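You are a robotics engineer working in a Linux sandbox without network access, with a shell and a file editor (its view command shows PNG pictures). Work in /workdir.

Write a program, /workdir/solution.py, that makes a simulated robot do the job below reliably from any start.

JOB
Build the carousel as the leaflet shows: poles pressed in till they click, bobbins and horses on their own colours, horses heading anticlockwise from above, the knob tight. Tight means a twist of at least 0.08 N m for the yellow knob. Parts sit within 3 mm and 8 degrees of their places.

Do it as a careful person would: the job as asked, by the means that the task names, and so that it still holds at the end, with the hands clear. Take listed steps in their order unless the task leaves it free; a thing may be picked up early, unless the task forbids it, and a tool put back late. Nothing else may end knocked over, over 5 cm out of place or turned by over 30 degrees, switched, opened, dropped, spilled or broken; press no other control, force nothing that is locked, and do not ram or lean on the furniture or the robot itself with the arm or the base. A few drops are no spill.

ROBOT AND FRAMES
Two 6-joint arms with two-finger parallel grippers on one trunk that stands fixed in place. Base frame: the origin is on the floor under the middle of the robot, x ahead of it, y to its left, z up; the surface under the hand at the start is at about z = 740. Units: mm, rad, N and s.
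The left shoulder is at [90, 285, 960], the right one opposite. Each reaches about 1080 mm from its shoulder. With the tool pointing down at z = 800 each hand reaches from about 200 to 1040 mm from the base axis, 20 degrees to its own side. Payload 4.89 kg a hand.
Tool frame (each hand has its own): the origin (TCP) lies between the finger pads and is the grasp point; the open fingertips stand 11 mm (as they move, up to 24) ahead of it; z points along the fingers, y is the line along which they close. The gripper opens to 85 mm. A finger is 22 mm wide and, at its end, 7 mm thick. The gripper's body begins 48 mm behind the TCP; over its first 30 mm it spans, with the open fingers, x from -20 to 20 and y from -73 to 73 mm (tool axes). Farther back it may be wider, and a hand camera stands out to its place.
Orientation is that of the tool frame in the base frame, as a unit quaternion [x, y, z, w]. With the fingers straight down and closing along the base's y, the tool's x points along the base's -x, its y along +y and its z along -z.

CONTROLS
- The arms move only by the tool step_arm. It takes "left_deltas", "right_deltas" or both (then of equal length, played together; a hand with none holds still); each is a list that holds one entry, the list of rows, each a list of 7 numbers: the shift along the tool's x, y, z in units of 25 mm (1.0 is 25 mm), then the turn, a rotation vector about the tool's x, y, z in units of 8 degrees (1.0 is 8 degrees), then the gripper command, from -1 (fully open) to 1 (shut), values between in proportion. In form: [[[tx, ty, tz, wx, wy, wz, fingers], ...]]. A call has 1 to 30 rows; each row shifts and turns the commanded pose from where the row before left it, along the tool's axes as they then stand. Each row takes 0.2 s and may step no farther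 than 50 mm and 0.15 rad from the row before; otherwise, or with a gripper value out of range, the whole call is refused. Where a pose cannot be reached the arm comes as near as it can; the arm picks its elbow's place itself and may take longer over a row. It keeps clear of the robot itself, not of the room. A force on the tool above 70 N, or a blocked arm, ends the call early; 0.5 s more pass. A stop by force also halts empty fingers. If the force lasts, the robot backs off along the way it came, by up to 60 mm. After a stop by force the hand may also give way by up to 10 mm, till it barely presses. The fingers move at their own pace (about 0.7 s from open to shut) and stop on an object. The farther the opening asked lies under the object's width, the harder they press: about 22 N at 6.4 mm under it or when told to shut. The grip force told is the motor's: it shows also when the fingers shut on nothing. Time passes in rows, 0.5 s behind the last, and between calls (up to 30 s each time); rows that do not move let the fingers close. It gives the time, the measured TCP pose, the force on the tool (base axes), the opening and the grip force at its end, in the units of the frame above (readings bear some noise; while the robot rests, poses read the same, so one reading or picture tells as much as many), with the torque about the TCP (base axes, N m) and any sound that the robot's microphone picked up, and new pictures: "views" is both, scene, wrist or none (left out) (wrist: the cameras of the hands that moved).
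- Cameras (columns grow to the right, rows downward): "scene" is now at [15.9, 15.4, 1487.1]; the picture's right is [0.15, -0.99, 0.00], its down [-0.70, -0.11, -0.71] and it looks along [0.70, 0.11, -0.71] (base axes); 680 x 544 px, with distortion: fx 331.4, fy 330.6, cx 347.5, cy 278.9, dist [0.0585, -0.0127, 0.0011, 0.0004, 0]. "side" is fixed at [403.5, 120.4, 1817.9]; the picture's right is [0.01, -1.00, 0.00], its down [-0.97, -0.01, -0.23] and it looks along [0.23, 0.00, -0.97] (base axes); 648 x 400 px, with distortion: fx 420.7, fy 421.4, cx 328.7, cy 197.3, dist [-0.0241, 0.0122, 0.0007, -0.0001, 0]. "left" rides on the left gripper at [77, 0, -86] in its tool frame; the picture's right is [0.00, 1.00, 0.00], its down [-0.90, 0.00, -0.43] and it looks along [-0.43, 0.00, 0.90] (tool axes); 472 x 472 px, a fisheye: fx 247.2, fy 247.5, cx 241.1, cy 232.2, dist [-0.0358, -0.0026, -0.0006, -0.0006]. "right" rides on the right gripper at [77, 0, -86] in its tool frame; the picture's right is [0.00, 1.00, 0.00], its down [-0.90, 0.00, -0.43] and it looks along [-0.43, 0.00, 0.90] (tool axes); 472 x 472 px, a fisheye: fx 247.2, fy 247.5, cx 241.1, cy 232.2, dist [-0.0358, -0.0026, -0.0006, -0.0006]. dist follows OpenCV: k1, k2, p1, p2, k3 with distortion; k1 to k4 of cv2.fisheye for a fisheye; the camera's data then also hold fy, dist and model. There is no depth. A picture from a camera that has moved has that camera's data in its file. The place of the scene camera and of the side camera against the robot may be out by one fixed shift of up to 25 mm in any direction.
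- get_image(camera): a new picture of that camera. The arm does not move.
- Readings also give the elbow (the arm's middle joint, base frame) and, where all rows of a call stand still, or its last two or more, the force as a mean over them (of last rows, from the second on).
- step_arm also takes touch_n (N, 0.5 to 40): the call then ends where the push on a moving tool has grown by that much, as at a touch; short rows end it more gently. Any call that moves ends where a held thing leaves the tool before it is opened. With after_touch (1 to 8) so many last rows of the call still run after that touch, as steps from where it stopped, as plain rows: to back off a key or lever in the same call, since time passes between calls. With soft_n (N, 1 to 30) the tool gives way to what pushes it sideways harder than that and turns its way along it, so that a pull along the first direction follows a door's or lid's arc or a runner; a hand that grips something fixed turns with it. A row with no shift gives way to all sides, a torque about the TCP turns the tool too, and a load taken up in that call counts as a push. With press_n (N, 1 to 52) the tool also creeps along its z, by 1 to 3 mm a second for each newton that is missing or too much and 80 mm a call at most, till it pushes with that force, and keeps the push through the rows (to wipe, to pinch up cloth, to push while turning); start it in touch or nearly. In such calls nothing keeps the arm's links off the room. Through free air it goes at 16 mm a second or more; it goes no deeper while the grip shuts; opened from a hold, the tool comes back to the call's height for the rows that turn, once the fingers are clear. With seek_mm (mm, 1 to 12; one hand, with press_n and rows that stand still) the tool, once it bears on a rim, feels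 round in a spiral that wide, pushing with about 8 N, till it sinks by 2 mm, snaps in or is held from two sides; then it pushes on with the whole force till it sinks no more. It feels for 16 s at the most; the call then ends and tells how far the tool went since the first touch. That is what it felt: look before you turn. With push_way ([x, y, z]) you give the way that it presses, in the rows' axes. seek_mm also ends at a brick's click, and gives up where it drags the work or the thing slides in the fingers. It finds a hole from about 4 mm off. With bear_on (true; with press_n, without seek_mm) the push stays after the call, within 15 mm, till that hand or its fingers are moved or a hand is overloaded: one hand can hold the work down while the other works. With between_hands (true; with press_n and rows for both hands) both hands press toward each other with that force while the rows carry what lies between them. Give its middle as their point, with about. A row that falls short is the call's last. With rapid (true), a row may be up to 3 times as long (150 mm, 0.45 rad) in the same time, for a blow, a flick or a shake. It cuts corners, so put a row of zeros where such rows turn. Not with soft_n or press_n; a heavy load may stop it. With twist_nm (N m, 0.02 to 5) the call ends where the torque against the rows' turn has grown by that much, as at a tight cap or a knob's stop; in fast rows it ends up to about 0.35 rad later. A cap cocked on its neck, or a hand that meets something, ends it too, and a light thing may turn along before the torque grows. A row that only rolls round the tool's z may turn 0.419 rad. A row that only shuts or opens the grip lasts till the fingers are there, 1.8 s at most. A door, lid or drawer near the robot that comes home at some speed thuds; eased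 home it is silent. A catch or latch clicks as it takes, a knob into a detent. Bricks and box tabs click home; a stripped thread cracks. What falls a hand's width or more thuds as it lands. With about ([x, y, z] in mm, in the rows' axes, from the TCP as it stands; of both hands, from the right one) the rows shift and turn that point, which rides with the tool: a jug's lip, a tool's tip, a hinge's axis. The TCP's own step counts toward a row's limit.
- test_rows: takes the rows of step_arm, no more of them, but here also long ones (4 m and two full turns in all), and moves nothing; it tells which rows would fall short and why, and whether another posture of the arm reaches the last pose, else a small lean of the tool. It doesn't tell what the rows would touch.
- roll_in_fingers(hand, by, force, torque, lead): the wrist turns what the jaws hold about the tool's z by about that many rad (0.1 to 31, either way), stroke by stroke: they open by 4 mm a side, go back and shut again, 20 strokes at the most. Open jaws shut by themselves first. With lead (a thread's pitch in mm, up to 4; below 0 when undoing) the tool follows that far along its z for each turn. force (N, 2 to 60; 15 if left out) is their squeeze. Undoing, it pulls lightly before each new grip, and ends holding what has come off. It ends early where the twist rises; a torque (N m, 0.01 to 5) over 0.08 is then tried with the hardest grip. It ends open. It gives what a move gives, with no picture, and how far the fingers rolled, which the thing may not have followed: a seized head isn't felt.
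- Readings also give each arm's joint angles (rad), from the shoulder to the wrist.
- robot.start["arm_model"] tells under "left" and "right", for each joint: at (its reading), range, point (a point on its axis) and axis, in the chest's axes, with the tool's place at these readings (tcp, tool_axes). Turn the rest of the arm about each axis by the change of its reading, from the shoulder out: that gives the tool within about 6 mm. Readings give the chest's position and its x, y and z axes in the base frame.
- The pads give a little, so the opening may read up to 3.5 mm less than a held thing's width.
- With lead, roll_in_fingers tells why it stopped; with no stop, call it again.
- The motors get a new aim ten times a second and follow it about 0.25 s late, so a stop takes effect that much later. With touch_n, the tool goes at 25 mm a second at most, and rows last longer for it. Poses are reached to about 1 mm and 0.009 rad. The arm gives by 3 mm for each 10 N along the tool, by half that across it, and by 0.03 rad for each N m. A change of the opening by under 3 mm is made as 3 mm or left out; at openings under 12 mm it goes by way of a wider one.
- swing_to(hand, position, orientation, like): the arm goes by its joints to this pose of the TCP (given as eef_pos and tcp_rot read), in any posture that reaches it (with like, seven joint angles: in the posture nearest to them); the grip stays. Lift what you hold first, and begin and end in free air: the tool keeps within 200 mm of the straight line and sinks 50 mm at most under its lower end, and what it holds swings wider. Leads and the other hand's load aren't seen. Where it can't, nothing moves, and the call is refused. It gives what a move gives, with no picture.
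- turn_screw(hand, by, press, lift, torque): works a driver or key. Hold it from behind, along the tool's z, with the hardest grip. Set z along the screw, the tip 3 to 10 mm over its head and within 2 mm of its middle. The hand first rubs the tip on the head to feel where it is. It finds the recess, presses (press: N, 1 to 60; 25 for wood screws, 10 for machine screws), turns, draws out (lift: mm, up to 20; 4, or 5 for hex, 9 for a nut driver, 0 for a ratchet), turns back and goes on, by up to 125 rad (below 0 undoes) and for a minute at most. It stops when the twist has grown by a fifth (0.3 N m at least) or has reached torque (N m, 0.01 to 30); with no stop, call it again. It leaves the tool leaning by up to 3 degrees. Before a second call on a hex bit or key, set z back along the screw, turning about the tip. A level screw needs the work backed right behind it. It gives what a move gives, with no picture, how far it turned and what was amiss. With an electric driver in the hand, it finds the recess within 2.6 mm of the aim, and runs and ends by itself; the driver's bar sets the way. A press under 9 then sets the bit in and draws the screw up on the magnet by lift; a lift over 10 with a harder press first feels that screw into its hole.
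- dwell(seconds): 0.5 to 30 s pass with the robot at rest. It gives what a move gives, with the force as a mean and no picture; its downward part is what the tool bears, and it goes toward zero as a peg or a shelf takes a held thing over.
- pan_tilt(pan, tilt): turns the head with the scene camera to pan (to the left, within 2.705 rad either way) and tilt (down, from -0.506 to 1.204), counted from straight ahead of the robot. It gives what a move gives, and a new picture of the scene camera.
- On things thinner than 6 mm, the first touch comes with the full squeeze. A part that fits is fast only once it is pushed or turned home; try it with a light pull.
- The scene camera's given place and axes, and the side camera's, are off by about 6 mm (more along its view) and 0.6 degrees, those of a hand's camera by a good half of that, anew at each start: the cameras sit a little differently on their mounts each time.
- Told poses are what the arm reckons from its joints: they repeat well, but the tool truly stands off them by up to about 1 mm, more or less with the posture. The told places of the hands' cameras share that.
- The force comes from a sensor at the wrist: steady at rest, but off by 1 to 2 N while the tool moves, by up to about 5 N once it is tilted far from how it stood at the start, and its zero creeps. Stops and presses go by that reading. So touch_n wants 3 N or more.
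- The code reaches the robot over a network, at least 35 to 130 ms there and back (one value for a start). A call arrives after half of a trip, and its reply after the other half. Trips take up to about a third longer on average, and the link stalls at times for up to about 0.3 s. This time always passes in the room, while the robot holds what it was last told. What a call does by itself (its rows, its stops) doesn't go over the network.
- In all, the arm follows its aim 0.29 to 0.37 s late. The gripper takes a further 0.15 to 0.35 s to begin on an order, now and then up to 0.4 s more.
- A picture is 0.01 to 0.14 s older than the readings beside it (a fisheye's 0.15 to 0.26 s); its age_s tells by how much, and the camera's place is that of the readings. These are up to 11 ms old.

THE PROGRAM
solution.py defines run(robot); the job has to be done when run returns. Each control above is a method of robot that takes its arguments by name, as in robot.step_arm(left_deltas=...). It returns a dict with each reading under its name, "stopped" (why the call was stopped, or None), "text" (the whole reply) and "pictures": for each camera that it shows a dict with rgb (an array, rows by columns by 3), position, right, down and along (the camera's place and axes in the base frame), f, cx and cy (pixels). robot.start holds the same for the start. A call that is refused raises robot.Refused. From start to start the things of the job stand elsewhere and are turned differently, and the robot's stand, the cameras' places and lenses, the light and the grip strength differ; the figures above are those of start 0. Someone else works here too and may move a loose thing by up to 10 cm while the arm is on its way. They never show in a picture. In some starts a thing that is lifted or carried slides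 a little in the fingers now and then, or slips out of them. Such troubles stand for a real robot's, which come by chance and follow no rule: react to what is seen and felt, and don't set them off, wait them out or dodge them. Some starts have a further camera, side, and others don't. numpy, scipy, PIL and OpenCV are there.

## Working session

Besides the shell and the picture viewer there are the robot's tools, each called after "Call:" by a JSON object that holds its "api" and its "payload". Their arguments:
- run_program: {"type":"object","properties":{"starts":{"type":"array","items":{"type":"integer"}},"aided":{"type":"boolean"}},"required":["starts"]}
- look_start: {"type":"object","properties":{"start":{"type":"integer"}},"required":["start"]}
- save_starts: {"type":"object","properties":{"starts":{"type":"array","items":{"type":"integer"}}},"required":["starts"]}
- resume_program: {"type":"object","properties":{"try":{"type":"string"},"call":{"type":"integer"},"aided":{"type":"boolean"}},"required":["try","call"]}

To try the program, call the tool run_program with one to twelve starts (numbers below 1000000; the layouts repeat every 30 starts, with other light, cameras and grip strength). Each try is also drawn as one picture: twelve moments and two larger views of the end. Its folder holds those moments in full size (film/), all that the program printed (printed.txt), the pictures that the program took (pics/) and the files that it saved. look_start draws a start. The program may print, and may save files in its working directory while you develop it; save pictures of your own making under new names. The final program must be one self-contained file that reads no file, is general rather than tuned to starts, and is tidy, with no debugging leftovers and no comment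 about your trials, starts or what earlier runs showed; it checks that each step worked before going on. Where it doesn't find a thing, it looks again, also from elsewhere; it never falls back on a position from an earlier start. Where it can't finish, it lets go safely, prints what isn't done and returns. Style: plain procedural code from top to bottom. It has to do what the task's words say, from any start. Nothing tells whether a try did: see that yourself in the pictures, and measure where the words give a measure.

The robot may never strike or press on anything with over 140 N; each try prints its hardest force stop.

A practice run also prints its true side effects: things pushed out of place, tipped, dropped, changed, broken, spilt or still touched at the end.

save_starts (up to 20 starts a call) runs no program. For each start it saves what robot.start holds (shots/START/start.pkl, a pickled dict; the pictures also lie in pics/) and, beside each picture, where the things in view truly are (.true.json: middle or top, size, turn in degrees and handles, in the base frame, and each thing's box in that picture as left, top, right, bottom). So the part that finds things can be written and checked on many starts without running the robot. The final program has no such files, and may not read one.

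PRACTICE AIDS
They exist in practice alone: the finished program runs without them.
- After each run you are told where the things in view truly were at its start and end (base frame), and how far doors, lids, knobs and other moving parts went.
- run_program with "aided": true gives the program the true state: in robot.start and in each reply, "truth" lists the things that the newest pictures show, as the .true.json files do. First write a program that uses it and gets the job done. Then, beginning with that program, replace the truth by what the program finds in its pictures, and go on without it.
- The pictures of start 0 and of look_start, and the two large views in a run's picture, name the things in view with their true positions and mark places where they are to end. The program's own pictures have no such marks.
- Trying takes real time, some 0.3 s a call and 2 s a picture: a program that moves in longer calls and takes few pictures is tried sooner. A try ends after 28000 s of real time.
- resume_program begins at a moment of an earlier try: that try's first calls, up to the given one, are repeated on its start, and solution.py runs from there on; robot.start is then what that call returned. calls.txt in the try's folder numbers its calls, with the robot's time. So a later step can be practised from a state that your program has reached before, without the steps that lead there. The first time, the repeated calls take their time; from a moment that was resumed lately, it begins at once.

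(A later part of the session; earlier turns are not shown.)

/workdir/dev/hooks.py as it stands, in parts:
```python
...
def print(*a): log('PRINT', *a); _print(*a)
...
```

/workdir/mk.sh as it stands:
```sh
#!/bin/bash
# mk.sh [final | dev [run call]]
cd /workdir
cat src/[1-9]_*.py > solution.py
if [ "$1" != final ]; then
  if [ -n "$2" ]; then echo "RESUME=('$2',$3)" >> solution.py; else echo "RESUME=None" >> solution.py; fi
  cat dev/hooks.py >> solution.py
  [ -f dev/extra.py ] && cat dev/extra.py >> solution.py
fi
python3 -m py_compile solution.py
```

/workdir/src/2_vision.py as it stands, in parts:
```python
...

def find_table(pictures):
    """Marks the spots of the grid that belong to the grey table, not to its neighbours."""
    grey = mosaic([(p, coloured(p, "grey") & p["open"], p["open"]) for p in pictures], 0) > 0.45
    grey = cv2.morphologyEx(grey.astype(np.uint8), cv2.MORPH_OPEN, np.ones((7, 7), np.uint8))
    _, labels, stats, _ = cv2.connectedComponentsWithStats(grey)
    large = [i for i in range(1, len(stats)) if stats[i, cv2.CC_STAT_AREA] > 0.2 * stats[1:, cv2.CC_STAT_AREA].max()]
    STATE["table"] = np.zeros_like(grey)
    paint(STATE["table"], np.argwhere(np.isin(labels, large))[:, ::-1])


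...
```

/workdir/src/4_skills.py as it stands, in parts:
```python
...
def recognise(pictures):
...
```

```bash
cd /workdir && cat src/4_skills.py; cat dev/hooks.py; cat dev/draw.py
```

```text
# ---------------------------------------------------------------- getting to know the table

def overview(hand, forward=0):
    """Pictures of one half of the table from above everything that stands on it."""
    take_over(hand)
    set_fingers(hand, 85)
    side, pictures = SIDE[hand], []
    for x, y, angle in ((680, 450, -80), (500, 320, 0), (740, 300, 0), (640, 60, 70)):
        travel(hand, camera_over(hand, (x + forward, y * side, 1140), pointing(angle * side)))
        pictures.append(look(hand))
    return pictures


def put_poles_in_rack():
    for pole in THINGS:
        if pole.get("slot") is not None:
            pole.update(state="loose", pose=the("rack")["pose"] @ shift(38 * (pole["slot"] - 2), 0, 4))


def recognise(pictures):
    for thing in THINGS:
        if thing["state"] == "unseen" and thing["kind"] != "pole":
            score, pose = search(thing, pictures, attitudes(thing))
            if score > 0.36:
                thing.update(pose=pose, state="loose")
                if thing["kind"] == "turntable" and not read_sockets(pictures):
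                    thing["state"] = "unseen"


def landmarks():
    return [thing for thing in standing() if thing["kind"] not in ("leaflet", "pole")]


def calibrate_closely(hand, pictures):
    """Refines a camera's mount with near views of a small thing from three sides."""
    take_over(hand)
    cloud = obstacles(standing())
    home = shift(620, 60 * SIDE[hand], 0)
    small = sorted((t for t in landmarks() if t["kind"] in ("horse", "bobbin", "turntable")),
                   key=lambda t: apart(t["pose"], home) - 250 * (t["kind"] == "turntable"))
    for height, thing in itertools.product((930, 980, 1030, 1100), small):
        spot = (*thing["pose"][:2, 3], height)
        views = [camera_over(hand, spot, pointing(angle * SIDE[hand])) @ shift(35, 0, 0) for angle in range(120, -181, -30)]
        views = [view for view in views if clearance(hand, view, 85, cloud) >= 15]
        if len(views) >= 7:
            break
    for view in views[:1] + views[len(views) // 2:][:1] + views[-1:]:
        travel(hand, view)
        pictures = pictures + [look(hand)]
    calibrate(hand, pictures, landmarks())


def survey():
    """Finds every thing, looking again from elsewhere for what is missing, and calibrates the hands' cameras."""
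    list_things()
    pictures = []
    for forward in (0, -70, 25):
        for hand in SIDE:
            park(hand)
        pictures.append(prepare("scene", command("pan_tilt", pan=0.0, tilt=0.8)["pictures"]["scene"], []))
        for hand in SIDE:
            pictures += overview(hand, forward)
        recognise(pictures)
        missing = [t["name"] for t in THINGS if t["state"] == "unseen" and t["kind"] != "pole"]
        if not missing:
            break
    else:
        raise Setback("not found: " + ", ".join(missing))
    for hand in SIDE:
        calibrate(hand, [p for p in pictures if p["camera"] == hand], landmarks())
    put_poles_in_rack()
    for hand in reversed(SIDE):
        calibrate_closely(hand, [p for p in pictures if p["camera"] == hand])
    put_poles_in_rack()


def carousel():
    return [the("foot")] + [thing for thing in THINGS if thing["state"] == "mounted"]


def company(thing):
    """The thing that shows best where this one is, followed by all that moves together with it."""
    if thing["kind"] == "rack" or thing.get("slot") is not None:
        return [the("rack")] + [t for t in THINGS if t.get("slot") is not None]
    return carousel() if thing["kind"] == "foot" or thing["state"] == "mounted" else [thing]


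def carry_along(things, pose):
    """Gives the first thing a new pose and moves the others with it."""
    change = pose @ inv(things[0]["pose"])
    for thing in things:
        thing["pose"] = change @ thing["pose"]


def locate(thing, pictures):
    """Measures anew where a thing on the table stands. Returns how far it is from where it was thought to be."""
    before, group = thing["pose"], company(thing)
    views = colour_views(group[0], pictures[-1:])
    if overlap(group[0], group[0]["pose"], views) < 0.55:
        score, pose = search(group[0], pictures[-1:], attitudes(group[0]))
        if score < 0.45:
            raise Setback(f"the {group[0]['name']} is not where it was")
        carry_along(group, pose)
        pictures = pictures[-1:]
    fit(group, pictures, [2, 2, 0.7, 0, 0, 3 * (group[0]["kind"] in ("horse", "rack", "canopy", "turntable"))])
    if thing["kind"] == "pole":
        fit([thing], pictures, [0.5, 0.5, 0, 0.7, 0.7, 0], thing["pose"])
    return apart(before, thing["pose"])


# ---------------------------------------------------------------- choosing grips and placings

def grip_of(thing):
    """The width gripped, the gripped point's height on the thing, and how far the fingertips pass it."""
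    return {"turntable": (37.5, 31.5, 12), "column": (36, 98, 12), "pole": (12, 110, 16), "horse": (20, 30, 10),
            "bobbin": (22, BOBBIN_HEIGHT.get(thing["colour"], 0) - 3.5, 10), "canopy": (34, 48, 12),
            "knob": (29.5, 12, 8), "foot": (12, 195, 18)}[thing["kind"]]


def hold_on(thing, angle, tilt, along=0):
    """The tool's pose in the frame of a thing that it grips."""
    width, height, depth = grip_of(thing)
    return shift(along, 0, height) @ pointing(angle, tilt) @ shift(0, 0, depth - fingertip(width))


def seat_of(thing):
    """The pose in which a part belongs, and the height over it at which it meets its shaft or hole."""
    kind = thing["kind"]
    if kind in ("turntable", "column", "canopy", "knob"):
        height = {"turntable": 20, "column": 56, "canopy": 160, "knob": 213.5}[kind]
        return raised(upright(the("foot")["pose"]), height), AXLE_TOP - height
    turntable = the("turntable")
    index = thing["socket"] if kind == "pole" else turntable["sockets"].index(thing["colour"])
    socket = turntable["pose"] @ socket_place(index) @ turn(0, 0, 90)
    if kind == "pole":
        return raised(upright(socket), POLE_SEAT), SOCKET_TOP - POLE_SEAT
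    pole = next(t for t in THINGS if t.get("socket") == index)
    height = SOCKET_TOP + (BOBBIN_HEIGHT[thing["colour"]] - 14 if kind == "horse" else 0)
    entry = POLE_SEAT + POLE_LENGTH - height
    return shift(*apply(pole["pose"], [0, 0, POLE_LENGTH]) - [0, 0, entry]) @ turn(0, 0, heading(socket)), entry


POLE_SEAT = 4.0


def hover_height(thing):
    return seat_of(thing)[1] + (24 if thing["kind"] == "horse" else 8)


def choose_placing(thing, hand, hold, start):
    """The best (merit, turn on the seat, height left to slide) for putting a held part on, or None."""
    seat, entry = seat_of(thing)
    cloud = obstacles(standing([thing]))
    opening, hover = grip_of(thing)[0] + 8, hover_height(thing)
    options = []
    for angle in [0] if thing["kind"] == "horse" else range(0, 360, 20):
        tool = seat @ turn(0, 0, angle) @ hold
        arm = posture(hand, raised(tool, hover + 15))
        if arm is None or abs(arm["roll"]) > 160:
            continue
        left = next((h for h in range(0, int(max(1, min(entry - 30, 36))), 3)
                     if clearance(hand, raised(tool, h), opening, cloud) > 2.5), None)
        if left is not None:
            rooms = [clearance(hand, raised(tool, h), opening, cloud) for h in np.linspace(left + 6, hover, 8)]
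            if min(rooms) > 2.5:
                merit = min(*rooms, 10) + 0.5 * rooms[-1] - 0.3 * left - max(0, arm["stretch"] - 760) / 10
                options.append((merit - abs(arm["roll"] - posture(hand, start)["roll"]) / 60, angle, left))
    return max(options, default=None)


def grips(thing, hand, tilt, along, angles):
    """(merit, hold) for those of the grips that the hand can reach and has room for."""
    cloud = obstacles(standing([thing]))
    if thing["kind"] == "turntable":
        cloud = np.vstack([cloud] + [apply(thing["pose"], s["corners"]) for s in thing["shape"]["solids"][2:]])
    options = []
    for angle in angles:
        hold = hold_on(thing, angle, tilt, along)
        tool = thing["pose"] @ hold
        arm = posture(hand, raised(tool, 70))
        if arm and abs(arm["roll"]) < 160 and clearance(hand, tool, grip_of(thing)[0], cloud) > 2:
            room = min(clearance(hand, raised(tool, h), grip_of(thing)[0] + 20, cloud + [0, 0, 12])
                       for h in (12, 35, 60))
            if room > 4:
                options.append((room - abs(arm["roll"]) / 60 - max(0, arm["stretch"] - 740) / 10, hold))
    return options


def choose_grip(thing):
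    """The hand and hold with which a part can best be both taken and put on, or None."""
    kind = thing["kind"]
    if kind == "horse":
        families = [(tilt, along, [angle]) for tilt in (0, 15, -15, 28, -28) for along in (0,) for angle in (0, 180)]
    else:
        tilts = {"turntable": (41, -53), "knob": (0,), "pole": (0,)}.get(kind, (0, 20, 40))
        families = [(tilt, 0, range(0, 360, 15)) for tilt in tilts]
    best = (-np.inf, None)
    for (tilt, along, angles), hand in itertools.product(families, SIDE):
        merit, hold = max(grips(thing, hand, tilt, along, angles), key=lambda o: o[0], default=(-np.inf, None))
        merit -= abs(tilt) / 4 + abs(along) / 4
        if merit + 17.5 > best[0]:
            placing = choose_placing(thing, hand, hold, thing["pose"] @ hold)
            if placing and merit + placing[0] > best[0]:
                best = (merit + placing[0], (hand, hold))
    return best[1]


def go_and_look(hand, tool, target, room):
    """Takes a picture of a target from near a tool pose, from straight above it where that is possible."""
    cloud, load = obstacles(standing()), load_of(hand)
    distance = apart(tool @ shift(77, 0, -86), shift(*target))
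    ahead = -tool[:3, 0] * [1, 1, 0] / norm(tool[:2, 0])
    offsets = itertools.product((1, 0.5, 0, 1.5, 2), range(0, 200, 30))
    for share, rise in sorted(offsets, key=lambda o: 110 * abs(o[0] - 1) + o[1]):
        view = raised(shift(*ahead * distance * share) @ tool, rise)
        blockers = [{"shape": load[0], "pose": view @ inv(load[1])}] if load else []
        if (clearance(hand, view, reading(hand, "width"), cloud, load) >= room
                and not hidden(np.array([target]), apply(view, [77, 0, -86]), blockers, 3)[0]):
            way = route(hand, tool_pose(hand), view, reading(hand, "width"), load)
            if way:
                move(hand, *way)
                return look(hand)
    raise Setback(f"the {hand} hand finds no place to look from")


# ---------------------------------------------------------------- taking a part

def pick(thing, hand, hold):
    """Looks at a part from above and again from close by, grips it and lifts it."""
    width = grip_of(thing)[0]
    take_over(hand)
    set_fingers(hand, width + 20)
    pictures = [go_and_look(hand, raised(thing["pose"] @ hold, 60), middle(thing), 14)]
    if locate(thing, pictures) > 6:
        raise Setback(f"the {thing['name']} has been moved")
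    travel(hand, raised(thing["pose"] @ hold, 40))
    pictures.append(look(hand))
    if locate(thing, pictures) > 4:
        raise Setback(f"the {thing['name']} has been moved")
    top = apply(thing["pose"], [0, 0, grip_of(thing)[1]])
    tool = shift(*top - [0, 0, grip_of(thing)[1]]) @ turn(0, 0, heading(thing["pose"])) @ hold
    settle(hand, raised(tool, 25), (0, 0, 12), 1.0)
    if not lower(hand, tool_pose(hand)[2, 3] - tool[2, 3], 5, 6):
        raise Setback(f"the fingers met something on the way to the {thing['name']}")
    settle(hand, tool, (0, 0, 12), 0.5)
    set_fingers(hand, max(width - 12, 1))
    command("dwell", seconds=0.5)
    if not -4.5 < reading(hand, "width") - width < 2:
        raise Setback(f"the fingers did not close on the {thing['name']}")
    hold = inv(thing["pose"]) @ tool_pose(hand)
    thing.update(state="held", hand=hand, hold=hold, width=reading(hand, "width"), slot=None)
    lower(hand, -35, 5, 25)


def check_hold(thing, picture):
    """Measures how a part lies in the fingers."""
    tool = tool_pose(thing["hand"])
    share = fit([thing], [picture], [0.7, 0.6, 1.5, 0.4, 1.5, 0.5], tool @ shift(0, 0, 12))
    thing["hold"] = inv(thing["pose"]) @ tool
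    picture["blockers"][1] = dict(thing)
    return share


# ---------------------------------------------------------------- putting a part on

def measure_carousel(pictures):
    parts = carousel()
    fit(parts, pictures, [1.5, 1.5, 0.7, 0.1, 0.1, 4 * (len(parts) > 1)], upright(parts[0]["pose"]))
    if len(parts) > 1:
        turning = [t for t in parts if t["kind"] in ("turntable", "pole", "bobbin", "horse")]
        fit(turning, pictures, [0.4, 0.4, 0.3, 0.15, 0.15, 0.5], upright(the("turntable")["pose"]))


def aim(thing, angle, height):
    """The tool pose that holds a part at a height over its seat, and its entering end in the tool frame."""
    end = apply(inv(thing["hold"]), [0, 0, 14 if thing["kind"] == "horse" else 0])
    return raised(seat_of(thing)[0], height) @ turn(0, 0, angle) @ thing["hold"], end


def height_left(thing):
    return thing["pose"][2, 3] - seat_of(thing)[0][2, 3]


def release(thing, rise):
    hand = thing["hand"]
    thing["state"] = "unseen"
    set_fingers(hand, grip_of(thing)[0] + 8)
    lower(hand, -rise, 5, 12)


def mount(thing):
    hand, kind = thing["hand"], thing["kind"]
    _, angle, left = choose_placing(thing, hand, thing["hold"], tool_pose(hand))
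    seat, entry = seat_of(thing)
    pictures = [go_and_look(hand, aim(thing, angle, hover_height(thing) + 10)[0], apply(seat, [0, 0, entry]), 14)]
    check_hold(thing, pictures[0])
    measure_carousel(pictures)
    _, angle, left = choose_placing(thing, hand, thing["hold"], tool_pose(hand))
    travel(hand, aim(thing, angle, hover_height(thing))[0])
    for attempt in range(3):
        pictures.append(look(hand))
        check_hold(thing, pictures[-1])
        measure_carousel(pictures)
        settle(hand, *aim(thing, angle, entry + 2.5))
        if kind == "knob":
            lower(hand, 8, 0.6, 3.5)
            break
        if lower(hand, 8 if kind == "pole" else 18, 0.8, 3.5) or height_left(thing) < entry - 3:
            break
        lower(hand, height_left(thing) - entry - 5, 3, 12)
        pictures = []
    if kind == "pole":
        lower(hand, height_left(thing), 1.5, 4)
        play(hand, [tool_pose(hand)] * 15, press_n=28)
        lower(hand, 0, 1)
    elif kind == "knob":
        for _ in range(3):
            if command("roll_in_fingers", hand=hand, by=31, force=20, torque=0.12, lead=2.0)["stopped"]:
                break
    elif left:
        lower(hand, height_left(thing) - left, 5, 8)
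    else:
        lower(hand, height_left(thing) - 4, 5, 8)
        lower(hand, height_left(thing) + 1, 0.8, 3.5)
    release(thing, hover_height(thing) - height_left(thing) + 10)
    thing.update(state="mounted", pose=seat_of(thing)[0] @ turn(0, 0, angle))
    picture = look(hand)
    measure_carousel([picture])
    fit([thing], [picture], [0.5, 0.5, 2, 0.5, 0.5, 3])


def run(robot):
    STATE.update(robot=robot, readings=robot.start, tint={}, opening={hand: 85 for hand in SIDE},
                 mount={camera: np.eye(4) for camera in ("scene", *SIDE)})
    survey()
    for index, pole in enumerate(t for t in THINGS if t["kind"] == "pole"):
        pole["socket"] = index
    build()


def build():
    for kind in ("turntable", "column", "pole", "bobbin", "horse", "canopy", "knob"):
        for thing in [t for t in THINGS if t["kind"] == kind and t["state"] != "mounted"]:
            install(thing)
    for hand in SIDE:
        park(hand)


def install(thing):
    for attempt in range(3):
        try:
            pick(thing, *choose_grip(thing))
            break
        except Setback as setback:
            print(setback)
    mount(thing)


# ======== development hooks (not part of the final program)
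import pickle, time, os, sys, traceback
np.set_printoptions(precision=1, suppress=True, linewidth=200)
DEV = dict(n=0, truth={}, t0=time.time())
def log(*a):
    with open('log.txt', 'a') as f: print(*a, file=f)
def _truth(r):
    T = r.get('truth')
    if T:
        T = T['things'] if isinstance(T, dict) else T
        DEV['truth'] = T
def terr(t):
    c = [x for x in DEV['truth'] if t['name'] in x['name']]
    if not c: return ''
    x = min(c, key=lambda x: norm(middle(t) - x['centre']))
    if t['kind'] == 'pole' and norm(middle(t) - x['centre']) > 25: return ''
    return 'TRUE-err %s tilt %s' % (middle(t) - x['centre'], x['tilt']) + (' yaw %.1f' % wrap(heading(t['pose']) - x['yaw']) if t['kind'] == 'horse' else '')
class Spy:
    def __init__(s, r): s.r = r; s.Refused = r.Refused; s.start = r.start
    def __getattr__(s, name):
        def f(**k):
            r = getattr(s.r, name)(**k); DEV['n'] += 1
            if name == 'get_image':
                _truth(r); return r
            if name == 'dwell' and 'sound' not in r['text']: return r
            h = k.get('hand') or ('left' if 'left_deltas' in k else 'right')
            who = [x.name for x in traceback.extract_stack() if x.name not in ('f', 'g', 'command', 'play')][-2:]
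            o = {a: b for a, b in k.items() if 'deltas' not in a}
            extra = [l for l in r['text'].split('\n') if not l.startswith(('time_s', 'left_', 'right_', 'chest', 'head pan', 'truth'))]
            log('#%d t%.0f' % (DEV['n'], r['time_s']), '/'.join(who), h[0], len(k.get(h + '_deltas', [[]])[0]), o or '', np.array(r[h + '_eef_pos']), 'F', np.array(r[h + '_ft_force']), 'w', r[h + '_width'], 'g', r[h + '_finger_force'], ' | '.join(extra)[:400])
            return r
        return f
def wrapfn(name, after=None, before=None):
    orig = globals()[name]
    def g(*a, **k):
        b = before(*a, **k) if before else None
        t = time.time(); r = orig(*a, **k); DEV['dt'] = time.time() - t
        if after: after(r, b, *a, **k)
        return r
    globals()[name] = g
def _fit_after(r, b, things, pictures, spread, frame=None, **k):
    t = things[0]; d = t['pose'] @ inv(b)
    log('   fit', t['name'], t['state'], len(things), 'pics', [p.get('id') for p in pictures], 'share %.2f' % r, 'moved', middle(t) - apply(b, t['shape']['middle']), turn_vector(d), 'at', t['pose'][:3, 3], 'lean %.1f' % lean(t['pose']), terr(t))
wrapfn('fit', _fit_after, lambda things, *a, **k: things[0]['pose'].copy())
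def light(t): return {k: (v.copy() if isinstance(v, np.ndarray) else v) for k, v in t.items() if k != 'shape'}
def _prep_after(r, b, camera, raw, blockers):
    r['id'] = DEV['n']; os.makedirs('snap', exist_ok=True)
    pickle.dump(dict(camera=camera, raw=raw, readings={k: v for k, v in STATE['readings'].items() if k != 'pictures'}, things=[light(t) for t in THINGS], truth=DEV['truth'],
                     state={k: v for k, v in STATE.items() if k not in ('robot', 'readings')}), open('snap/%d.pkl' % DEV['n'], 'wb'))
wrapfn('prepare', _prep_after)
wrapfn('search', lambda r, b, t, *a, **k: log('   search', t['name'], '%.2f' % r[0], r[1][:3, 3], 'lean %.0f' % lean(r[1]), terr(dict(t, pose=r[1])), 'dt %.1f' % DEV['dt']))
wrapfn('calibrate', lambda r, b, c, *a: log('   calib', c, STATE['mount'][c][:3, 3], turn_vector(STATE['mount'][c]) * 10, 'dt %.1f' % DEV['dt']))
wrapfn('choose_grip', lambda r, b, t, *a, **k: log('   grip', t['name'], r and (r[0], 'tilt %.0f' % (180 - lean(t['pose'] @ r[1])), r[1][:3, 3], 'roll %.0f' % posture(r[0], t['pose'] @ r[1])['roll']), 'dt %.1f' % DEV['dt']))
wrapfn('route', lambda r, b, *a: DEV['dt'] > 1.5 and log('   route', r and len(r), 'dt %.1f' % DEV['dt']))
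def _install_before(t):
    log('=====', t['name'], 'call', DEV['n'], 'real %.0f' % (time.time() - DEV['t0']))
    pickle.dump(dict(things=[light(t) for t in THINGS], state={k: v for k, v in STATE.items() if k not in ('robot', 'readings')}), open('snap/state%d.pkl' % DEV['n'], 'wb'))
wrapfn('install', None, _install_before)
_print = print
def print(*a): log('PRINT', *a); _print(*a)
def restore(d):
    list_things()
    for t, l in zip(THINGS, d['things']):
        t.update(l)
        if 'sockets' in t: t['shape'] = turntable_shape(t['sockets'])
    STATE.update(d['state'])
_run = run
def run(robot):
    spy = Spy(robot)
    try:
        if RESUME:
            restore(pickle.load(open('/workdir/runs/%s/snap/state%d.pkl' % RESUME, 'rb'))); DEV['n'] = RESUME[1]
            os.makedirs('snap', exist_ok=True)
            STATE.update(robot=spy); command('dwell', seconds=0.5); build()
        else:
            _run(spy)
    finally:
        log('END real %.0f cpu %.0f' % (time.time() - DEV['t0'], time.process_time()))
def draw(picture, things, k=2):
    im=cv2.resize(picture['rgb'],None,fx=k,fy=k,interpolation=cv2.INTER_CUBIC)
    for t in things:
        e=edge_profiles([t],picture,3)
        if e is None: continue
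        off,w=nearest_edges(e[3],1.2)
        for (u,v),ww in zip((project(picture,e[0])+.5)*k-.5,w):
            im[int(np.clip(round(v),0,im.shape[0]-1)),int(np.clip(round(u),0,im.shape[1]-1))]=(0,255,255) if ww>.15 else (255,0,255)
    cs,_=cv2.findContours(picture['open'].astype(np.uint8),cv2.RETR_LIST,cv2.CHAIN_APPROX_SIMPLE)
    cv2.drawContours(im,[(c*k).astype(np.int32) for c in cs],-1,(0,160,0),1)
    return im
```

```bash
cd /workdir && python3 - <<'E'
import re
s=open('dev/hooks.py').read()
s=s.replace("with open('log.txt', 'a') as f: print(*a, file=f)","with open('log.txt', 'a') as f: builtins.print(*a, file=f)").replace("import pickle, time","import builtins, pickle, time")
open('dev/hooks.py','w').write(s)
s=open('src/4_skills.py').read()
s=s.replace("        recognise(pictures)\n        missing","        find_table(pictures)\n        recognise(pictures)\n        missing")
open('src/4_skills.py','w').write(s)
E
./mk.sh dev
```

```text
(no output)
```

Call:
{"api": "run_program", "payload": {"starts": [3], "aided": true}}

```text
start 3: the program crashed; ended at 861 s after 473 calls; force stops 0; side effects: ca horse0 is still touched; picture: runs/010_start3/film.png
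truly, at the start (base frame, mm): carousel foot middle [686.0, 64.0, 853.0], turned -87.0 degrees; carousel turntable middle [716.0, 278.0, 758.0], turned -2.0 degrees; centre column middle [544.0, 479.0, 792.0], turned 22.0 degrees; red bobbin middle [542.0, 88.0, 750.0], turned 119.0 degrees; red horse middle [479.0, 21.0, 769.0], turned -91.0 degrees; yellow bobbin middle [535.0, -260.0, 761.0], turned 132.0 degrees; yellow horse middle [461.0, 241.0, 769.0], turned -103.0 degrees; green bobbin middle [552.0, 38.0, 753.0], turned 49.0 degrees; green horse middle [814.0, 509.0, 769.0], turned -81.0 degrees; purple bobbin middle [612.0, -309.0, 758.0], turned 146.0 degrees; purple horse middle [632.0, 434.0, 769.0], turned -150.0 degrees; orange bobbin middle [578.0, 192.0, 755.0], turned 34.0 degrees; orange horse middle [478.0, 332.0, 769.0], turned -100.0 degrees; striped canopy middle [675.0, -170.0, 766.0], turned -89.0 degrees; white pole middle [737.0, -337.0, 805.0], turned -99.0 degrees; white pole middle [774.0, -343.0, 805.0], turned -99.0 degrees
truly, at the end (base frame, mm): carousel foot middle [686.0, 63.0, 853.0], turned -87.0 degrees; carousel turntable middle [686.0, 63.0, 777.0], turned -13.0 degrees; centre column middle [686.0, 63.0, 848.0], turned -3.0 degrees; red bobbin middle [670.0, -5.0, 795.0], turned 92.0 degrees; red horse middle [478.0, 21.0, 805.0], turned -90.0 degrees; yellow bobbin middle [746.0, 27.0, 806.0], turned 130.0 degrees; yellow horse middle [461.0, 241.0, 769.0], turned -103.0 degrees; green bobbin middle [738.0, 109.0, 798.0], turned 69.0 degrees; green horse middle [814.0, 509.0, 769.0], turned -81.0 degrees; purple bobbin middle [659.0, 127.0, 803.0], turned -152.0 degrees; purple horse middle [632.0, 434.0, 769.0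], turned -150.0 degrees; orange bobbin middle [615.0, 57.0, 801.0], turned 43.0 degrees; orange horse middle [478.0, 332.0, 769.0], turned -100.0 degrees; striped canopy middle [675.0, -170.0, 766.0], turned -89.0 degrees; white pole middle [738.0, 109.0, 832.0], turned -59.0 degrees; white pole middle [658.0, 127.0, 832.0], turned -27.0 degrees
the purple bobbin has been moved
Traceback (most recent call last):
  File "solution.py", line 1303, in run
    _run(spy)
    ~~~~^^^^^
  File "solution.py", line 1206, in run
    build()
    ~~~~~^^
  File "solution.py", line 1212, in build
    install(thing)
    ~~~~~~~^^^^^^^
  File "solution.py", line 1264, in g
    t = time.time(); r = orig(*a, **k); DEV['dt'] = time.time() - t
                         ~~~~^^^^^^^^^
  File "solution.py", line 1224, in install
    mount(thing)
    ~~~~~^^^^^^^
  File "solution.py", line 1163, in mount
    pictures = [go_and_look(hand, aim(thing, angle, hover_height(thing) + 10)[0], apply(seat, [0, 0, entry]), 14)]
                ~~~~~~~~~~~^^^^^^^^^^^^^^^^^^^^^^^^^^^^^^^^^^^^^^^^^^^^^^^^^^^^^^^^^^^^^^^^^^^^^^^^^^^^^^^^^^^^^^
  File "solution.py", line 1091, in go_and_look
    raise Setback(f"the {hand} hand finds no place to look from")
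<run_path>.Setback: the right hand finds no place to look from
```

```bash
cd /workdir/runs/010_start3 && wc log.txt && grep -n "=====" log.txt && sed -n 1,140p log.txt | cut -c1-330 | grep -v "travel/move"
```

```text
  492 13820 71084 log.txt
41:===== turntable call 47 real 86
75:===== column call 81 real 132
108:===== pole call 112 real 172
146:===== pole call 148 real 213
178:===== pole call 177 real 251
215:===== pole call 211 real 292
251:===== pole call 244 real 331
285:===== red bobbin call 275 real 369
340:===== green bobbin call 329 real 436
374:===== orange bobbin call 361 real 485
408:===== purple bobbin call 393 real 539
444:===== yellow bobbin call 426 real 596
481:===== red horse call 461 real 656
#3 t9 run/survey r 0 {'pan': 0.0, 'tilt': 0.8} [ 380.  -679.2 1081.5] F [-0.1  0.6 -0.1] w 85.2 g 0.0 
   search foot 0.82 [684.  60. 740.] lean 0 TRUE-err [-2.  -4.  -0.2] tilt 0 dt 0.6
   search canopy 0.61 [ 672. -168.  740.] lean 0 TRUE-err [-3.  2.  0.] tilt 0 dt 0.9
   search turntable 0.86 [714. 276. 740.] lean 0 TRUE-err [-2. -2.  0.] tilt 0 dt 0.8
   search leaflet 0.71 [915.8 266.9 740. ] lean 0  dt 1.2
   search rack 0.79 [ 810. -352.  740.] lean 0  dt 1.5
   search column 0.84 [542. 480. 740.] lean 0 TRUE-err [-2.  1.  0.] tilt 0 dt 0.5
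   search red horse 0.67 [476.   20.5 740. ] lean 0 TRUE-err [-3. -3.  0.] tilt 0 yaw 0.6 dt 0.7
   search green horse 0.76 [813.9 512.5 740. ] lean 0 TRUE-err [-0.  1.  0.] tilt 0 yaw -6.2 dt 1.5
   search orange horse 0.75 [474.4 332.5 740. ] lean 0 TRUE-err [-4. -2.  0.] tilt 0 yaw 0.0 dt 0.8
   search purple horse 0.77 [632.2 435.2 740. ] lean 0 TRUE-err [-2.  0.  0.] tilt 0 yaw -0.4 dt 0.7
   search yellow horse 0.78 [456.6 240.4 740. ] lean 0 TRUE-err [-5. -3.  0.] tilt 0 yaw -1.0 dt 0.9
   search knob 0.80 [742. 534. 740.] lean 0  dt 0.2
   search red bobbin 0.58 [538.  86. 740.] lean 0 TRUE-err [-4. -2.  0.] tilt 0 dt 0.2
   search green bobbin 0.50 [548.  36. 740.] lean 0 TRUE-err [-4.  -2.  -0.2] tilt 0 dt 0.2
   search orange bobbin 0.64 [576. 190. 740.] lean 0 TRUE-err [-2.  -2.   0.5] tilt 0 dt 0.2
   search purple bobbin 0.61 [ 608. -310.  740.] lean 0 TRUE-err [-4.  -1.   0.2] tilt 0 dt 0.2
   search yellow bobbin 0.62 [ 528. -260.  740.] lean 0 TRUE-err [-7.  0.  0.] tilt 0 dt 0.2
   calib left [-1.8 -1.1  1.9] [-2.5  1.3  0.9] dt 3.5
   calib right [1.2 1.6 9.1] [ 0.2  1.  -2.3] dt 2.9
   calib right [0.8 1.2 9.5] [-0.   1.3 -2.4] dt 5.6
   calib left [-1.6 -0.6  3. ] [-1.5  0.9  0. ] dt 6.4
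===== turntable call 47 real 86
   grip turntable ('right', 'tilt 41', array([-7.1,  0. , 39.6]), 'roll -13') dt 0.7
#49 t121 pick/set_fingers r 2  [ 380.3 -679.6 1082. ] F [-0.3  0.3 -0.1] w 57.2 g 0.1 right joints allow a turn about the tool's z of: [4.014, -1.92]
#50 t128 go_and_look/move r 30  [705.2 272.2 837.4] F [-0.8 -2.2 -0.9] w 57.2 g 0.0 right joints allow a turn about the tool's z of: [3.142, -2.793]
   fit turntable loose 1 pics [52] share 0.78 moved [0.5 3.5 0.6] [ 0. -0. -0.] at [715.7 279.9 740.6] lean 0.0 TRUE-err [-0.3  1.9  0.6] tilt 0
   fit turntable loose 1 pics [52, 55] share 0.78 moved [-0.   0.1  0.1] [ 0. -0.  0.] at [715.7 279.9 740.7] lean 0.0 TRUE-err [-0.3  1.9  0.7] tilt 0
#56 t133 pick/settle r 5  [712.2 274.8 804.6] F [-0.5 -1.7 -0.7] w 57.2 g 0.1 right joints allow a turn about the tool's z of: [3.142, -2.793]
#57 t135 pick/lower r 5 {'touch_n': 6} [712.2 274.8 780.6] F [-0.4 -1.6 -0.7] w 57.2 g 0.0 right joints allow a turn about the tool's z of: [3.142, -2.793]
#58 t136 pick/settle r 2  [711.1 274.7 780.6] F [-0.6 -1.6 -0.6] w 57.2 g 0.0 right joints allow a turn about the tool's z of: [3.142, -2.793]
#59 t138 pick/set_fingers r 2  [711.1 274.6 780.8] F [ 0.2 -2.6 -0.8] w 38.0 g 22.7 right joints allow a turn about the tool's z of: [3.142, -2.793]
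#61 t141 pick/lower r 7 {'touch_n': 25} [711.1 274.3 815.6] F [-0.6 -2.  -3.9] w 38.0 g 23.2 right joints allow a turn about the tool's z of: [3.142, -2.793]
#62 t144 go_and_look/move r 11  [ 771.8  136.  1024.2] F [-1.2 -1.3 -4.4] w 38.0 g 23.1 right joints allow a turn about the tool's z of: [3.142, -2.793]
   fit turntable held 1 pics [64] share 0.70 moved [-1.   0.9  0.2] [ 0.2 -0.1 -0.1] at [776.4 141.  984.1] lean 0.1 TRUE-err [-0.6  1.   1.1] tilt 0
   fit foot loose 1 pics [64] share 1.00 moved [0.2 3.5 0.2] [ 0. -0. -0.] at [685.4  64.9 740.2] lean 0.0 TRUE-err [-0.6  0.8 -0.1] tilt 0
   fit turntable held 1 pics [67] share 0.69 moved [ 0.   0.1 -0.3] [-0.1  0.   0.1] at [685.2  65.1 972.7] lean 0.1 TRUE-err [0.2 1.1 0.7] tilt 0
   fit foot loose 1 pics [64, 67] share 1.00 moved [ 0.4  0.4 -0.1] [ 0.  0. -0.] at [685.8  65.2 740.1] lean 0.0 TRUE-err [-0.2  1.2 -0.1] tilt 0
#68 t151 mount/settle r 2  [ 681.8   60.1 1008. ] F [-0.9 -1.7 -3.4] w 38.0 g 22.7 right joints allow a turn about the tool's z of: [3.142, -2.793]
#69 t152 mount/settle r 2  [ 680.3   60.3 1008.5] F [-0.6 -1.5 -3.3] w 38.0 g 22.9 right joints allow a turn about the tool's z of: [3.142, -2.793]
#70 t153 mount/settle r 2  [ 681.7   60.1 1008.7] F [-0.8 -1.7 -3.4] w 38.0 g 23.3 right joints allow a turn about the tool's z of: [3.142, -2.793]
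#71 t154 mount/settle r 2  [ 680.9   60.5 1008. ] F [-0.5 -1.7 -3.6] w 38.0 g 22.4 right joints allow a turn about the tool's z of: [3.142, -2.793]
#72 t155 mount/settle r 2  [ 680.9   60.4 1008. ] F [-0.7 -1.7 -3.9] w 38.0 g 22.7 right joints allow a turn about the tool's z of: [3.142, -2.793]
#73 t160 mount/lower r 23 {'touch_n': 3.5} [681.1  60.4 990.7] F [-0.6 -1.8 -3.6] w 38.0 g 22.5 right joints allow a turn about the tool's z of: [3.142, -2.793]
#74 t167 mount/lower r 30 {'touch_n': 8} [681.6  60.1 843.8] F [-1.3 -1.7 -3.1] w 38.0 g 22.9 right joints allow a turn about the tool's z of: [3.142, -2.793]
#75 t169 mount/lower r 8 {'touch_n': 8} [681.9  60.3 805.1] F [-1.8 -2.  -2.7] w 38.0 g 22.7 right joints allow a turn about the tool's z of: [3.142, -2.793]
#76 t172 mount/lower r 8 {'touch_n': 3.5} [681.9  60.5 800.1] F [-1.3 -1.7 -1.1] w 38.0 g 23.0 right joints allow a turn about the tool's z of: [3.142, -2.793]
#77 t173 release/set_fingers r 2  [681.9  60.4 799. ] F [-0.7 -1.7 -0.4] w 45.6 g 0.1 right joints allow a turn about the tool's z of: [3.142, -2.793]
#78 t180 release/lower r 30 {'touch_n': 12} [682.2  61.5 948.2] F [-1.2 -1.3 -1.6] w 45.6 g 0.1 right joints allow a turn about the tool's z of: [3.142, -2.793]
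#79 t184 release/lower r 15 {'touch_n': 12} [ 683.3   62.4 1022. ] F [-0.8 -1.9 -1.4] w 45.6 g 0.1 right joints allow a turn about the tool's z of: [3.142, -2.793]
   fit foot loose 2 pics [81] share 0.87 moved [ 0.6  0.3 -0.3] [ 0.  -0.  -0.1] at [686.4  65.5 739.8] lean 0.0 TRUE-err [ 0.4  1.5 -0.4] tilt 0
   fit turntable mounted 1 pics [81] share 0.90 moved [-0.   0.  -0.1] [-0.  -0.1 -0. ] at [686.4  65.5 759.7] lean 0.1 TRUE-err [-0.6  1.5  0.7] tilt 0
   fit turntable mounted 1 pics [81] share 0.90 moved [ 0.   0.  -0.1] [ 0.  -0.1 -0. ] at [686.5  65.6 759.6] lean 0.2 TRUE-err [-0.6  1.6  0.6] tilt 0
===== column call 81 real 132
   grip column ('left', 'tilt 0', array([ -0. ,  -0. , 108.9]), 'roll -7') dt 0.4
#83 t191 pick/set_fingers l 2  [ 380.6  681.1 1080.3] F [-0.3  0.   0.2] w 56.4 g 0.0 left joints allow a turn about the tool's z of: [1.92, -4.014]
#84 t194 go_and_look/move l 10  [610.7 516.9 908.1] F [0.1 0.2 0.2] w 56.4 g 0.1 left joints allow a turn about the tool's z of: [3.142, -2.793]
   fit column loose 1 pics [86] share 0.90 moved [ 0.3 -0.2  0.7] [-0. -0.  0.] at [543.9 476.8 740.7] lean 0.0 TRUE-err [-0.1 -2.2  0.7] tilt 0
   fit column loose 1 pics [86, 89] share 0.79 moved [ 0.  -0.  -0.2] [-0.  0. -0.] at [543.9 476.8 740.6] lean 0.0 TRUE-err [-0.1 -2.2  0.6] tilt 0
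#90 t200 pick/settle l 5  [543.8 477.1 874.6] F [-0.5  0.   0.1] w 56.4 g 0.0 left joints allow a turn about the tool's z of: [3.142, -2.793]
#91 t202 pick/lower l 6 {'touch_n': 6} [543.9 477.2 849.3] F [-0.3  0.   0.8] w 56.4 g 0.1 left joints allow a turn about the tool's z of: [3.142, -2.793]
#92 t204 pick/set_fingers l 2  [543.9 477.2 849.4] F [0.  0.1 1. ] w 35.2 g 23.1 left joints allow a turn about the tool's z of: [3.142, -2.793]
#94 t207 pick/lower l 7 {'touch_n': 25} [543.3 476.8 884.5] F [ 0.1 -0.1 -0.8] w 35.2 g 22.9 left joints allow a turn about the tool's z of: [3.142, -2.793]
#95 t211 go_and_look/move l 19  [ 762.3   53.7 1092.7] F [-0.6  0.2 -0.5] w 35.2 g 22.7 left joints allow a turn about the tool's z of: [3.142, -2.793]
   fit column held 1 pics [97] share 0.81 moved [ 1.  -0.5 -0.6] [ 0.5 -0.1 -0. ] at [763.3  53.7 983.3] lean 0.6 TRUE-err [ 0.2 -1.8 -0.7] tilt 1
   fit foot loose 2 pics [97] share 0.89 moved [-0.9 -3.6 -0.5] [-0.  0.  0.] at [685.5  61.9 739.3] lean 0.0 TRUE-err [-0.4 -2.2 -1. ] tilt 0
   fit turntable mounted 1 pics [97] share 0.90 moved [-0.  -0.1 -0.1] [0. 0. 0.] at [685.5  61.9 759. ] lean 0.2 TRUE-err [-1.5 -2.1  0. ] tilt 0
   fit column held 1 pics [100] share 0.83 moved [ 0.2 -0.1 -0.1] [ 0.1 -0.  -0. ] at [686.4  61.4 972.5] lean 0.2 TRUE-err [ 0.3 -1.7 -0.5] tilt 0
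   fit foot loose 2 pics [97, 100] share 0.92 moved [ 0.  -0.  -0.2] [0. 0. 0.] at [685.5  61.9 739.1] lean 0.0 TRUE-err [-0.4 -2.2 -1.2] tilt 0
   fit turntable mounted 1 pics [97, 100] share 0.92 moved [-0.   0.  -0.1] [-0.  0.  0.] at [685.5  61.9 758.7] lean 0.1 TRUE-err [-1.5 -2.1 -0.3] tilt 0
#101 t218 mount/settle l 3  [ 684.3   62.7 1077.1] F [-0.1  0.1 -0.2] w 35.2 g 23.2 left joints allow a turn about the tool's z of: [3.142, -2.793]
#102 t219 mount/settle l 2  [ 684.2   64.  1076.9] F [-0.4  0.1 -0.3] w 35.2 g 22.4 left joints allow a turn about the tool's z of: [3.142, -2.793]
#103 t220 mount/settle l 2  [ 684.1   62.6 1075.6] F [0.  0.  0.1] w 35.2 g 23.0 left joints allow a turn about the tool's z of: [3.142, -2.793]
#104 t222 mount/settle l 2  [ 684.7   63.3 1077.4] F [ 0.   0.3 -0.4] w 35.2 g 22.8 left joints allow a turn about the tool's z of: [3.142, -2.793]
#105 t223 mount/settle l 2  [ 684.6   62.6 1076.3] F [ 0.1  0.5 -0.6] w 35.2 g 23.3 left joints allow a turn about the tool's z of: [3.142, -2.793]
#106 t228 mount/lower l 23 {'touch_n': 3.5} [ 684.7   63.4 1058.1] F [-0.1  1.5 -0.2] w 35.2 g 23.0 left joints allow a turn about the tool's z of: [3.142, -2.793]
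#107 t234 mount/lower l 28 {'touch_n': 8} [684.8  62.9 921.3] F [0.4 3.8 1.3] w 35.2 g 23.0 left joints allow a turn about the tool's z of: [3.142, -2.793]
#108 t236 release/set_fingers l 2  [684.6  61.6 920.8] F [-0.4  0.4  0.4] w 44.4 g 0.1 left joints allow a turn about the tool's z of: [3.142, -2.793]
#109 t242 release/lower l 30 {'touch_n': 12} [ 684.2   63.1 1067.8] F [-0.3  0.  -0.6] w 44.4 g 0.1 left joints allow a turn about the tool's z of: [3.142, -2.793]
#110 t244 release/lower l 5 {'touch_n': 12} [ 684.3   63.2 1092.4] F [-0.1  0.  -0.3] w 44.4 g 0.0 left joints allow a turn about the tool's z of: [3.142, -2.793]
   fit foot loose 3 pics [112] share 0.85 moved [-0.1 -0.3 -0. ] [-0.  0.  0.] at [685.4  61.5 739. ] lean 0.1 TRUE-err [-0.5 -1.5 -1.2] tilt 0
   fit turntable mounted 1 pics [112] share 0.90 moved [-0.1 -0.  -0. ] [ 0.  0. -0.] at [685.3  61.5 758.6] lean 0.1 TRUE-err [-1.7 -2.5 -0.4] tilt 0
   fit column mounted 1 pics [112] share 0.77 moved [ 0.5 -0.2  0.4] [ 0.1 -0.2  0.1] at [686.2  61.4 795.4] lean 0.2 TRUE-err [-1.  -1.7 -0.6] tilt 0
===== pole call 112 real 172
   grip pole ('right', 'tilt 0', array([ -0. ,   0. , 118.4]), 'roll 4') dt 0.2
#114 t252 pick/set_fingers r 2  [ 381.9 -680.8 1082.1] F [-0.6  0.3 -0.4] w 31.6 g 0.0 right joints allow a turn about the tool's z of: [4.014, -1.92]
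#115 t256 go_and_look/move r 15  [ 810.3 -346.5  923.1] F [-1.3 -0.3 -0.2] w 31.6 g 0.0 right joints allow a turn about the tool's z of: [2.967, -2.967]
   fit rack loose 6 pics [117] share 0.96 moved [ 2.1 -3.3 -0.7] [-0.  -0.  -1.4] at [ 811.6 -348.8  739.3] lean 0.0 
   fit pole loose 1 pics [117] share 0.83 moved [ 0.1 -0.  -0. ] [ 0.   0.1 -0. ] at [ 736.6 -336.5  743.3] lean 0.1 TRUE-err [-0.3  0.4 -0.7] tilt 0
   fit rack loose 6 pics [117, 120] share 0.95 moved [ 0.  -0.1 -0.2] [-0. -0.  0.] at [ 811.6 -348.9  739.2] lean 0.0 
   fit pole loose 1 pics [117, 120] share 0.93 moved [-0.2 -0.1  0. ] [-0.1  0.1  0. ] at [ 736.4 -336.8  743.2] lean 0.2 TRUE-err [-0.4  0.2 -0.8] tilt 0
#121 t263 pick/settle r 5  [ 736.1 -336.4  886.3] F [-0.8 -0.1  0.2] w 31.6 g 0.0 right joints allow a turn about the tool's z of: [2.967, -3.142]
#122 t265 pick/lower r 5 {'touch_n': 6} [ 736.1 -336.6  862. ] F [-0.8  0.3  0.2] w 31.6 g 0.0 right joints allow a turn about the tool's z of: [2.967, -3.142]
#123 t266 pick/settle r 2  [ 737.1 -336.5  862.4] F [-0.5  0.   0.1] w 31.6 g 0.1 right joints allow a turn about the tool's z of: [2.967, -3.142]
#124 t267 pick/settle r 2  [ 736.4 -336.6  860.9] F [-0.6  0.  -0.2] w 31.6 g 0.0 right joints allow a turn about the tool's z of: [2.967, -3.142]
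#125 t269 pick/set_fingers r 2  [ 736.1 -336.7  861. ] F [-0.6  0.  -0.2] w 12.0 g 22.9 right joints allow a turn about the tool's z of: [2.967, -3.142]
#127 t272 pick/lower r 7 {'touch_n': 25} [ 736.4 -336.5  896.4] F [-0.7  0.  -1.1] w 12.0 g 23.3 right joints allow a turn about the tool's z of: [2.967, -3.142]
#128 t277 go_and_look/move r 21  [740.  106.6 950.6] F [-0.7 -0.4 -0.5] w 12.0 g 22.8 right joints allow a turn about the tool's z of: [2.967, -2.967]
   fit pole held 1 pics [130] share 0.90 moved [ 0.3  1.3 -0.4] [ 0.5 -0.4  0. ] at [740.9 109.  832.5] lean 0.7 TRUE-err [-0.2  1.3 -0.5] tilt 0
   fit foot loose 3 pics [130] share 0.92 moved [0.5 3.2 0.3] [ 0.1 -0.2 -0.1] at [686.1  64.8 739.4] lean 0.1 TRUE-err [-0.   1.7 -0.9] tilt 0
   fit turntable mounted 1 pics [130] share 0.94 moved [0.1 0.  0.1] [0.  0.1 0. ] at [686.1  64.8 759.1] lean 0.2 TRUE-err [-0.9  0.8  0.1] tilt 0
   fit pole held 1 pics [133] share 0.90 moved [ 0.   0.  -0.1] [-0.1  0.1  0. ] at [739.6 110.  792.7] lean 0.3 TRUE-err [-0.3  1.2 -1.3] tilt 1
   fit foot loose 3 pics [130, 133] share 0.91 moved [-0.1  0.1  0.1] [-0. -0. -0.] at [686.1  64.9 739.5] lean 0.1 TRUE-err [-0.2  1.7 -0.7] tilt 0
   fit turntable mounted 1 pics [130, 133] share 0.94 moved [ 0.1 -0.   0.1] [0.  0.1 0. ] at [686.1  64.9 759.3] lean 0.2 TRUE-err [-0.9  0.9  0.3] tilt 0
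#134 t283 mount/settle r 2  [739. 109. 907.] F [-0.7 -0.1 -0.2] w 12.0 g 23.0 right joints allow a turn about the tool's z of: [2.967, -2.967]
#135 t284 mount/settle r 2  [738.9 110.1 906. ] F [-0.9  0.2  0.1] w 12.0 g 22.9 right joints allow a turn about the tool's z of: [2.967, -2.967]
#136 t285 mount/settle r 2  [739.  109.1 906.2] F [-1.   0.3  0.1] w 12.0 g 22.9 right joints allow a turn about the tool's z of: [2.967, -2.967]
#137 t286 mount/settle r 2  [738.9 109.1 906.1] F [-1.   0.2  0.1] w 12.0 g 22.9 right joints allow a turn about the tool's z of: [2.967, -2.967]
#138 t287 mount/settle r 2  [737.7 110.1 906.9] F [-0.8 -0.2 -0.1] w 12.0 g 22.7 right joints allow a turn about the tool's z of: [2.967, -2.967]
#139 t290 mount/lower r 10 {'touch_n': 3.5} [738.4 110.1 900.4] F [-0.4 -0.1  0.4] w 12.0 g 22.2 right joints allow a turn about the tool's z of: [2.967, -2.967] | stopped in row 10 (right hand): the force on the tool changed by as much as was asked; the commanded pose now lies on the row's line, as far along as the tool got
#141 t294 mount/lower r 13 {'touch_n': 4} [738.8 110.3 890. ] F [-0.6  0.2  1. ] w 12.0 g 22.9 right joints allow a turn about the tool's z of: [2.967, -2.967] | stopped in row 11 (right hand): the force on the tool changed by as much as was asked; the commanded pose now lies on the row's line, as far along as the tool got
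#143 t299 install/mount r 15 {'press_n': 28} [738.5 109.8 875.3] F [-4.7 -1.4 27.8] w 12.0 g 23.1 right joints allow a turn about the tool's z of: [2.967, -2.967] | heard: snap
#144 t300 mount/lower r 1 {'touch_n': 5.0} [738.4 109.7 875.3] F [-4.4 -1.6 29.1] w 12.0 g 22.7 right joints allow a turn about the tool's z of: [2.967, -2.967]
```

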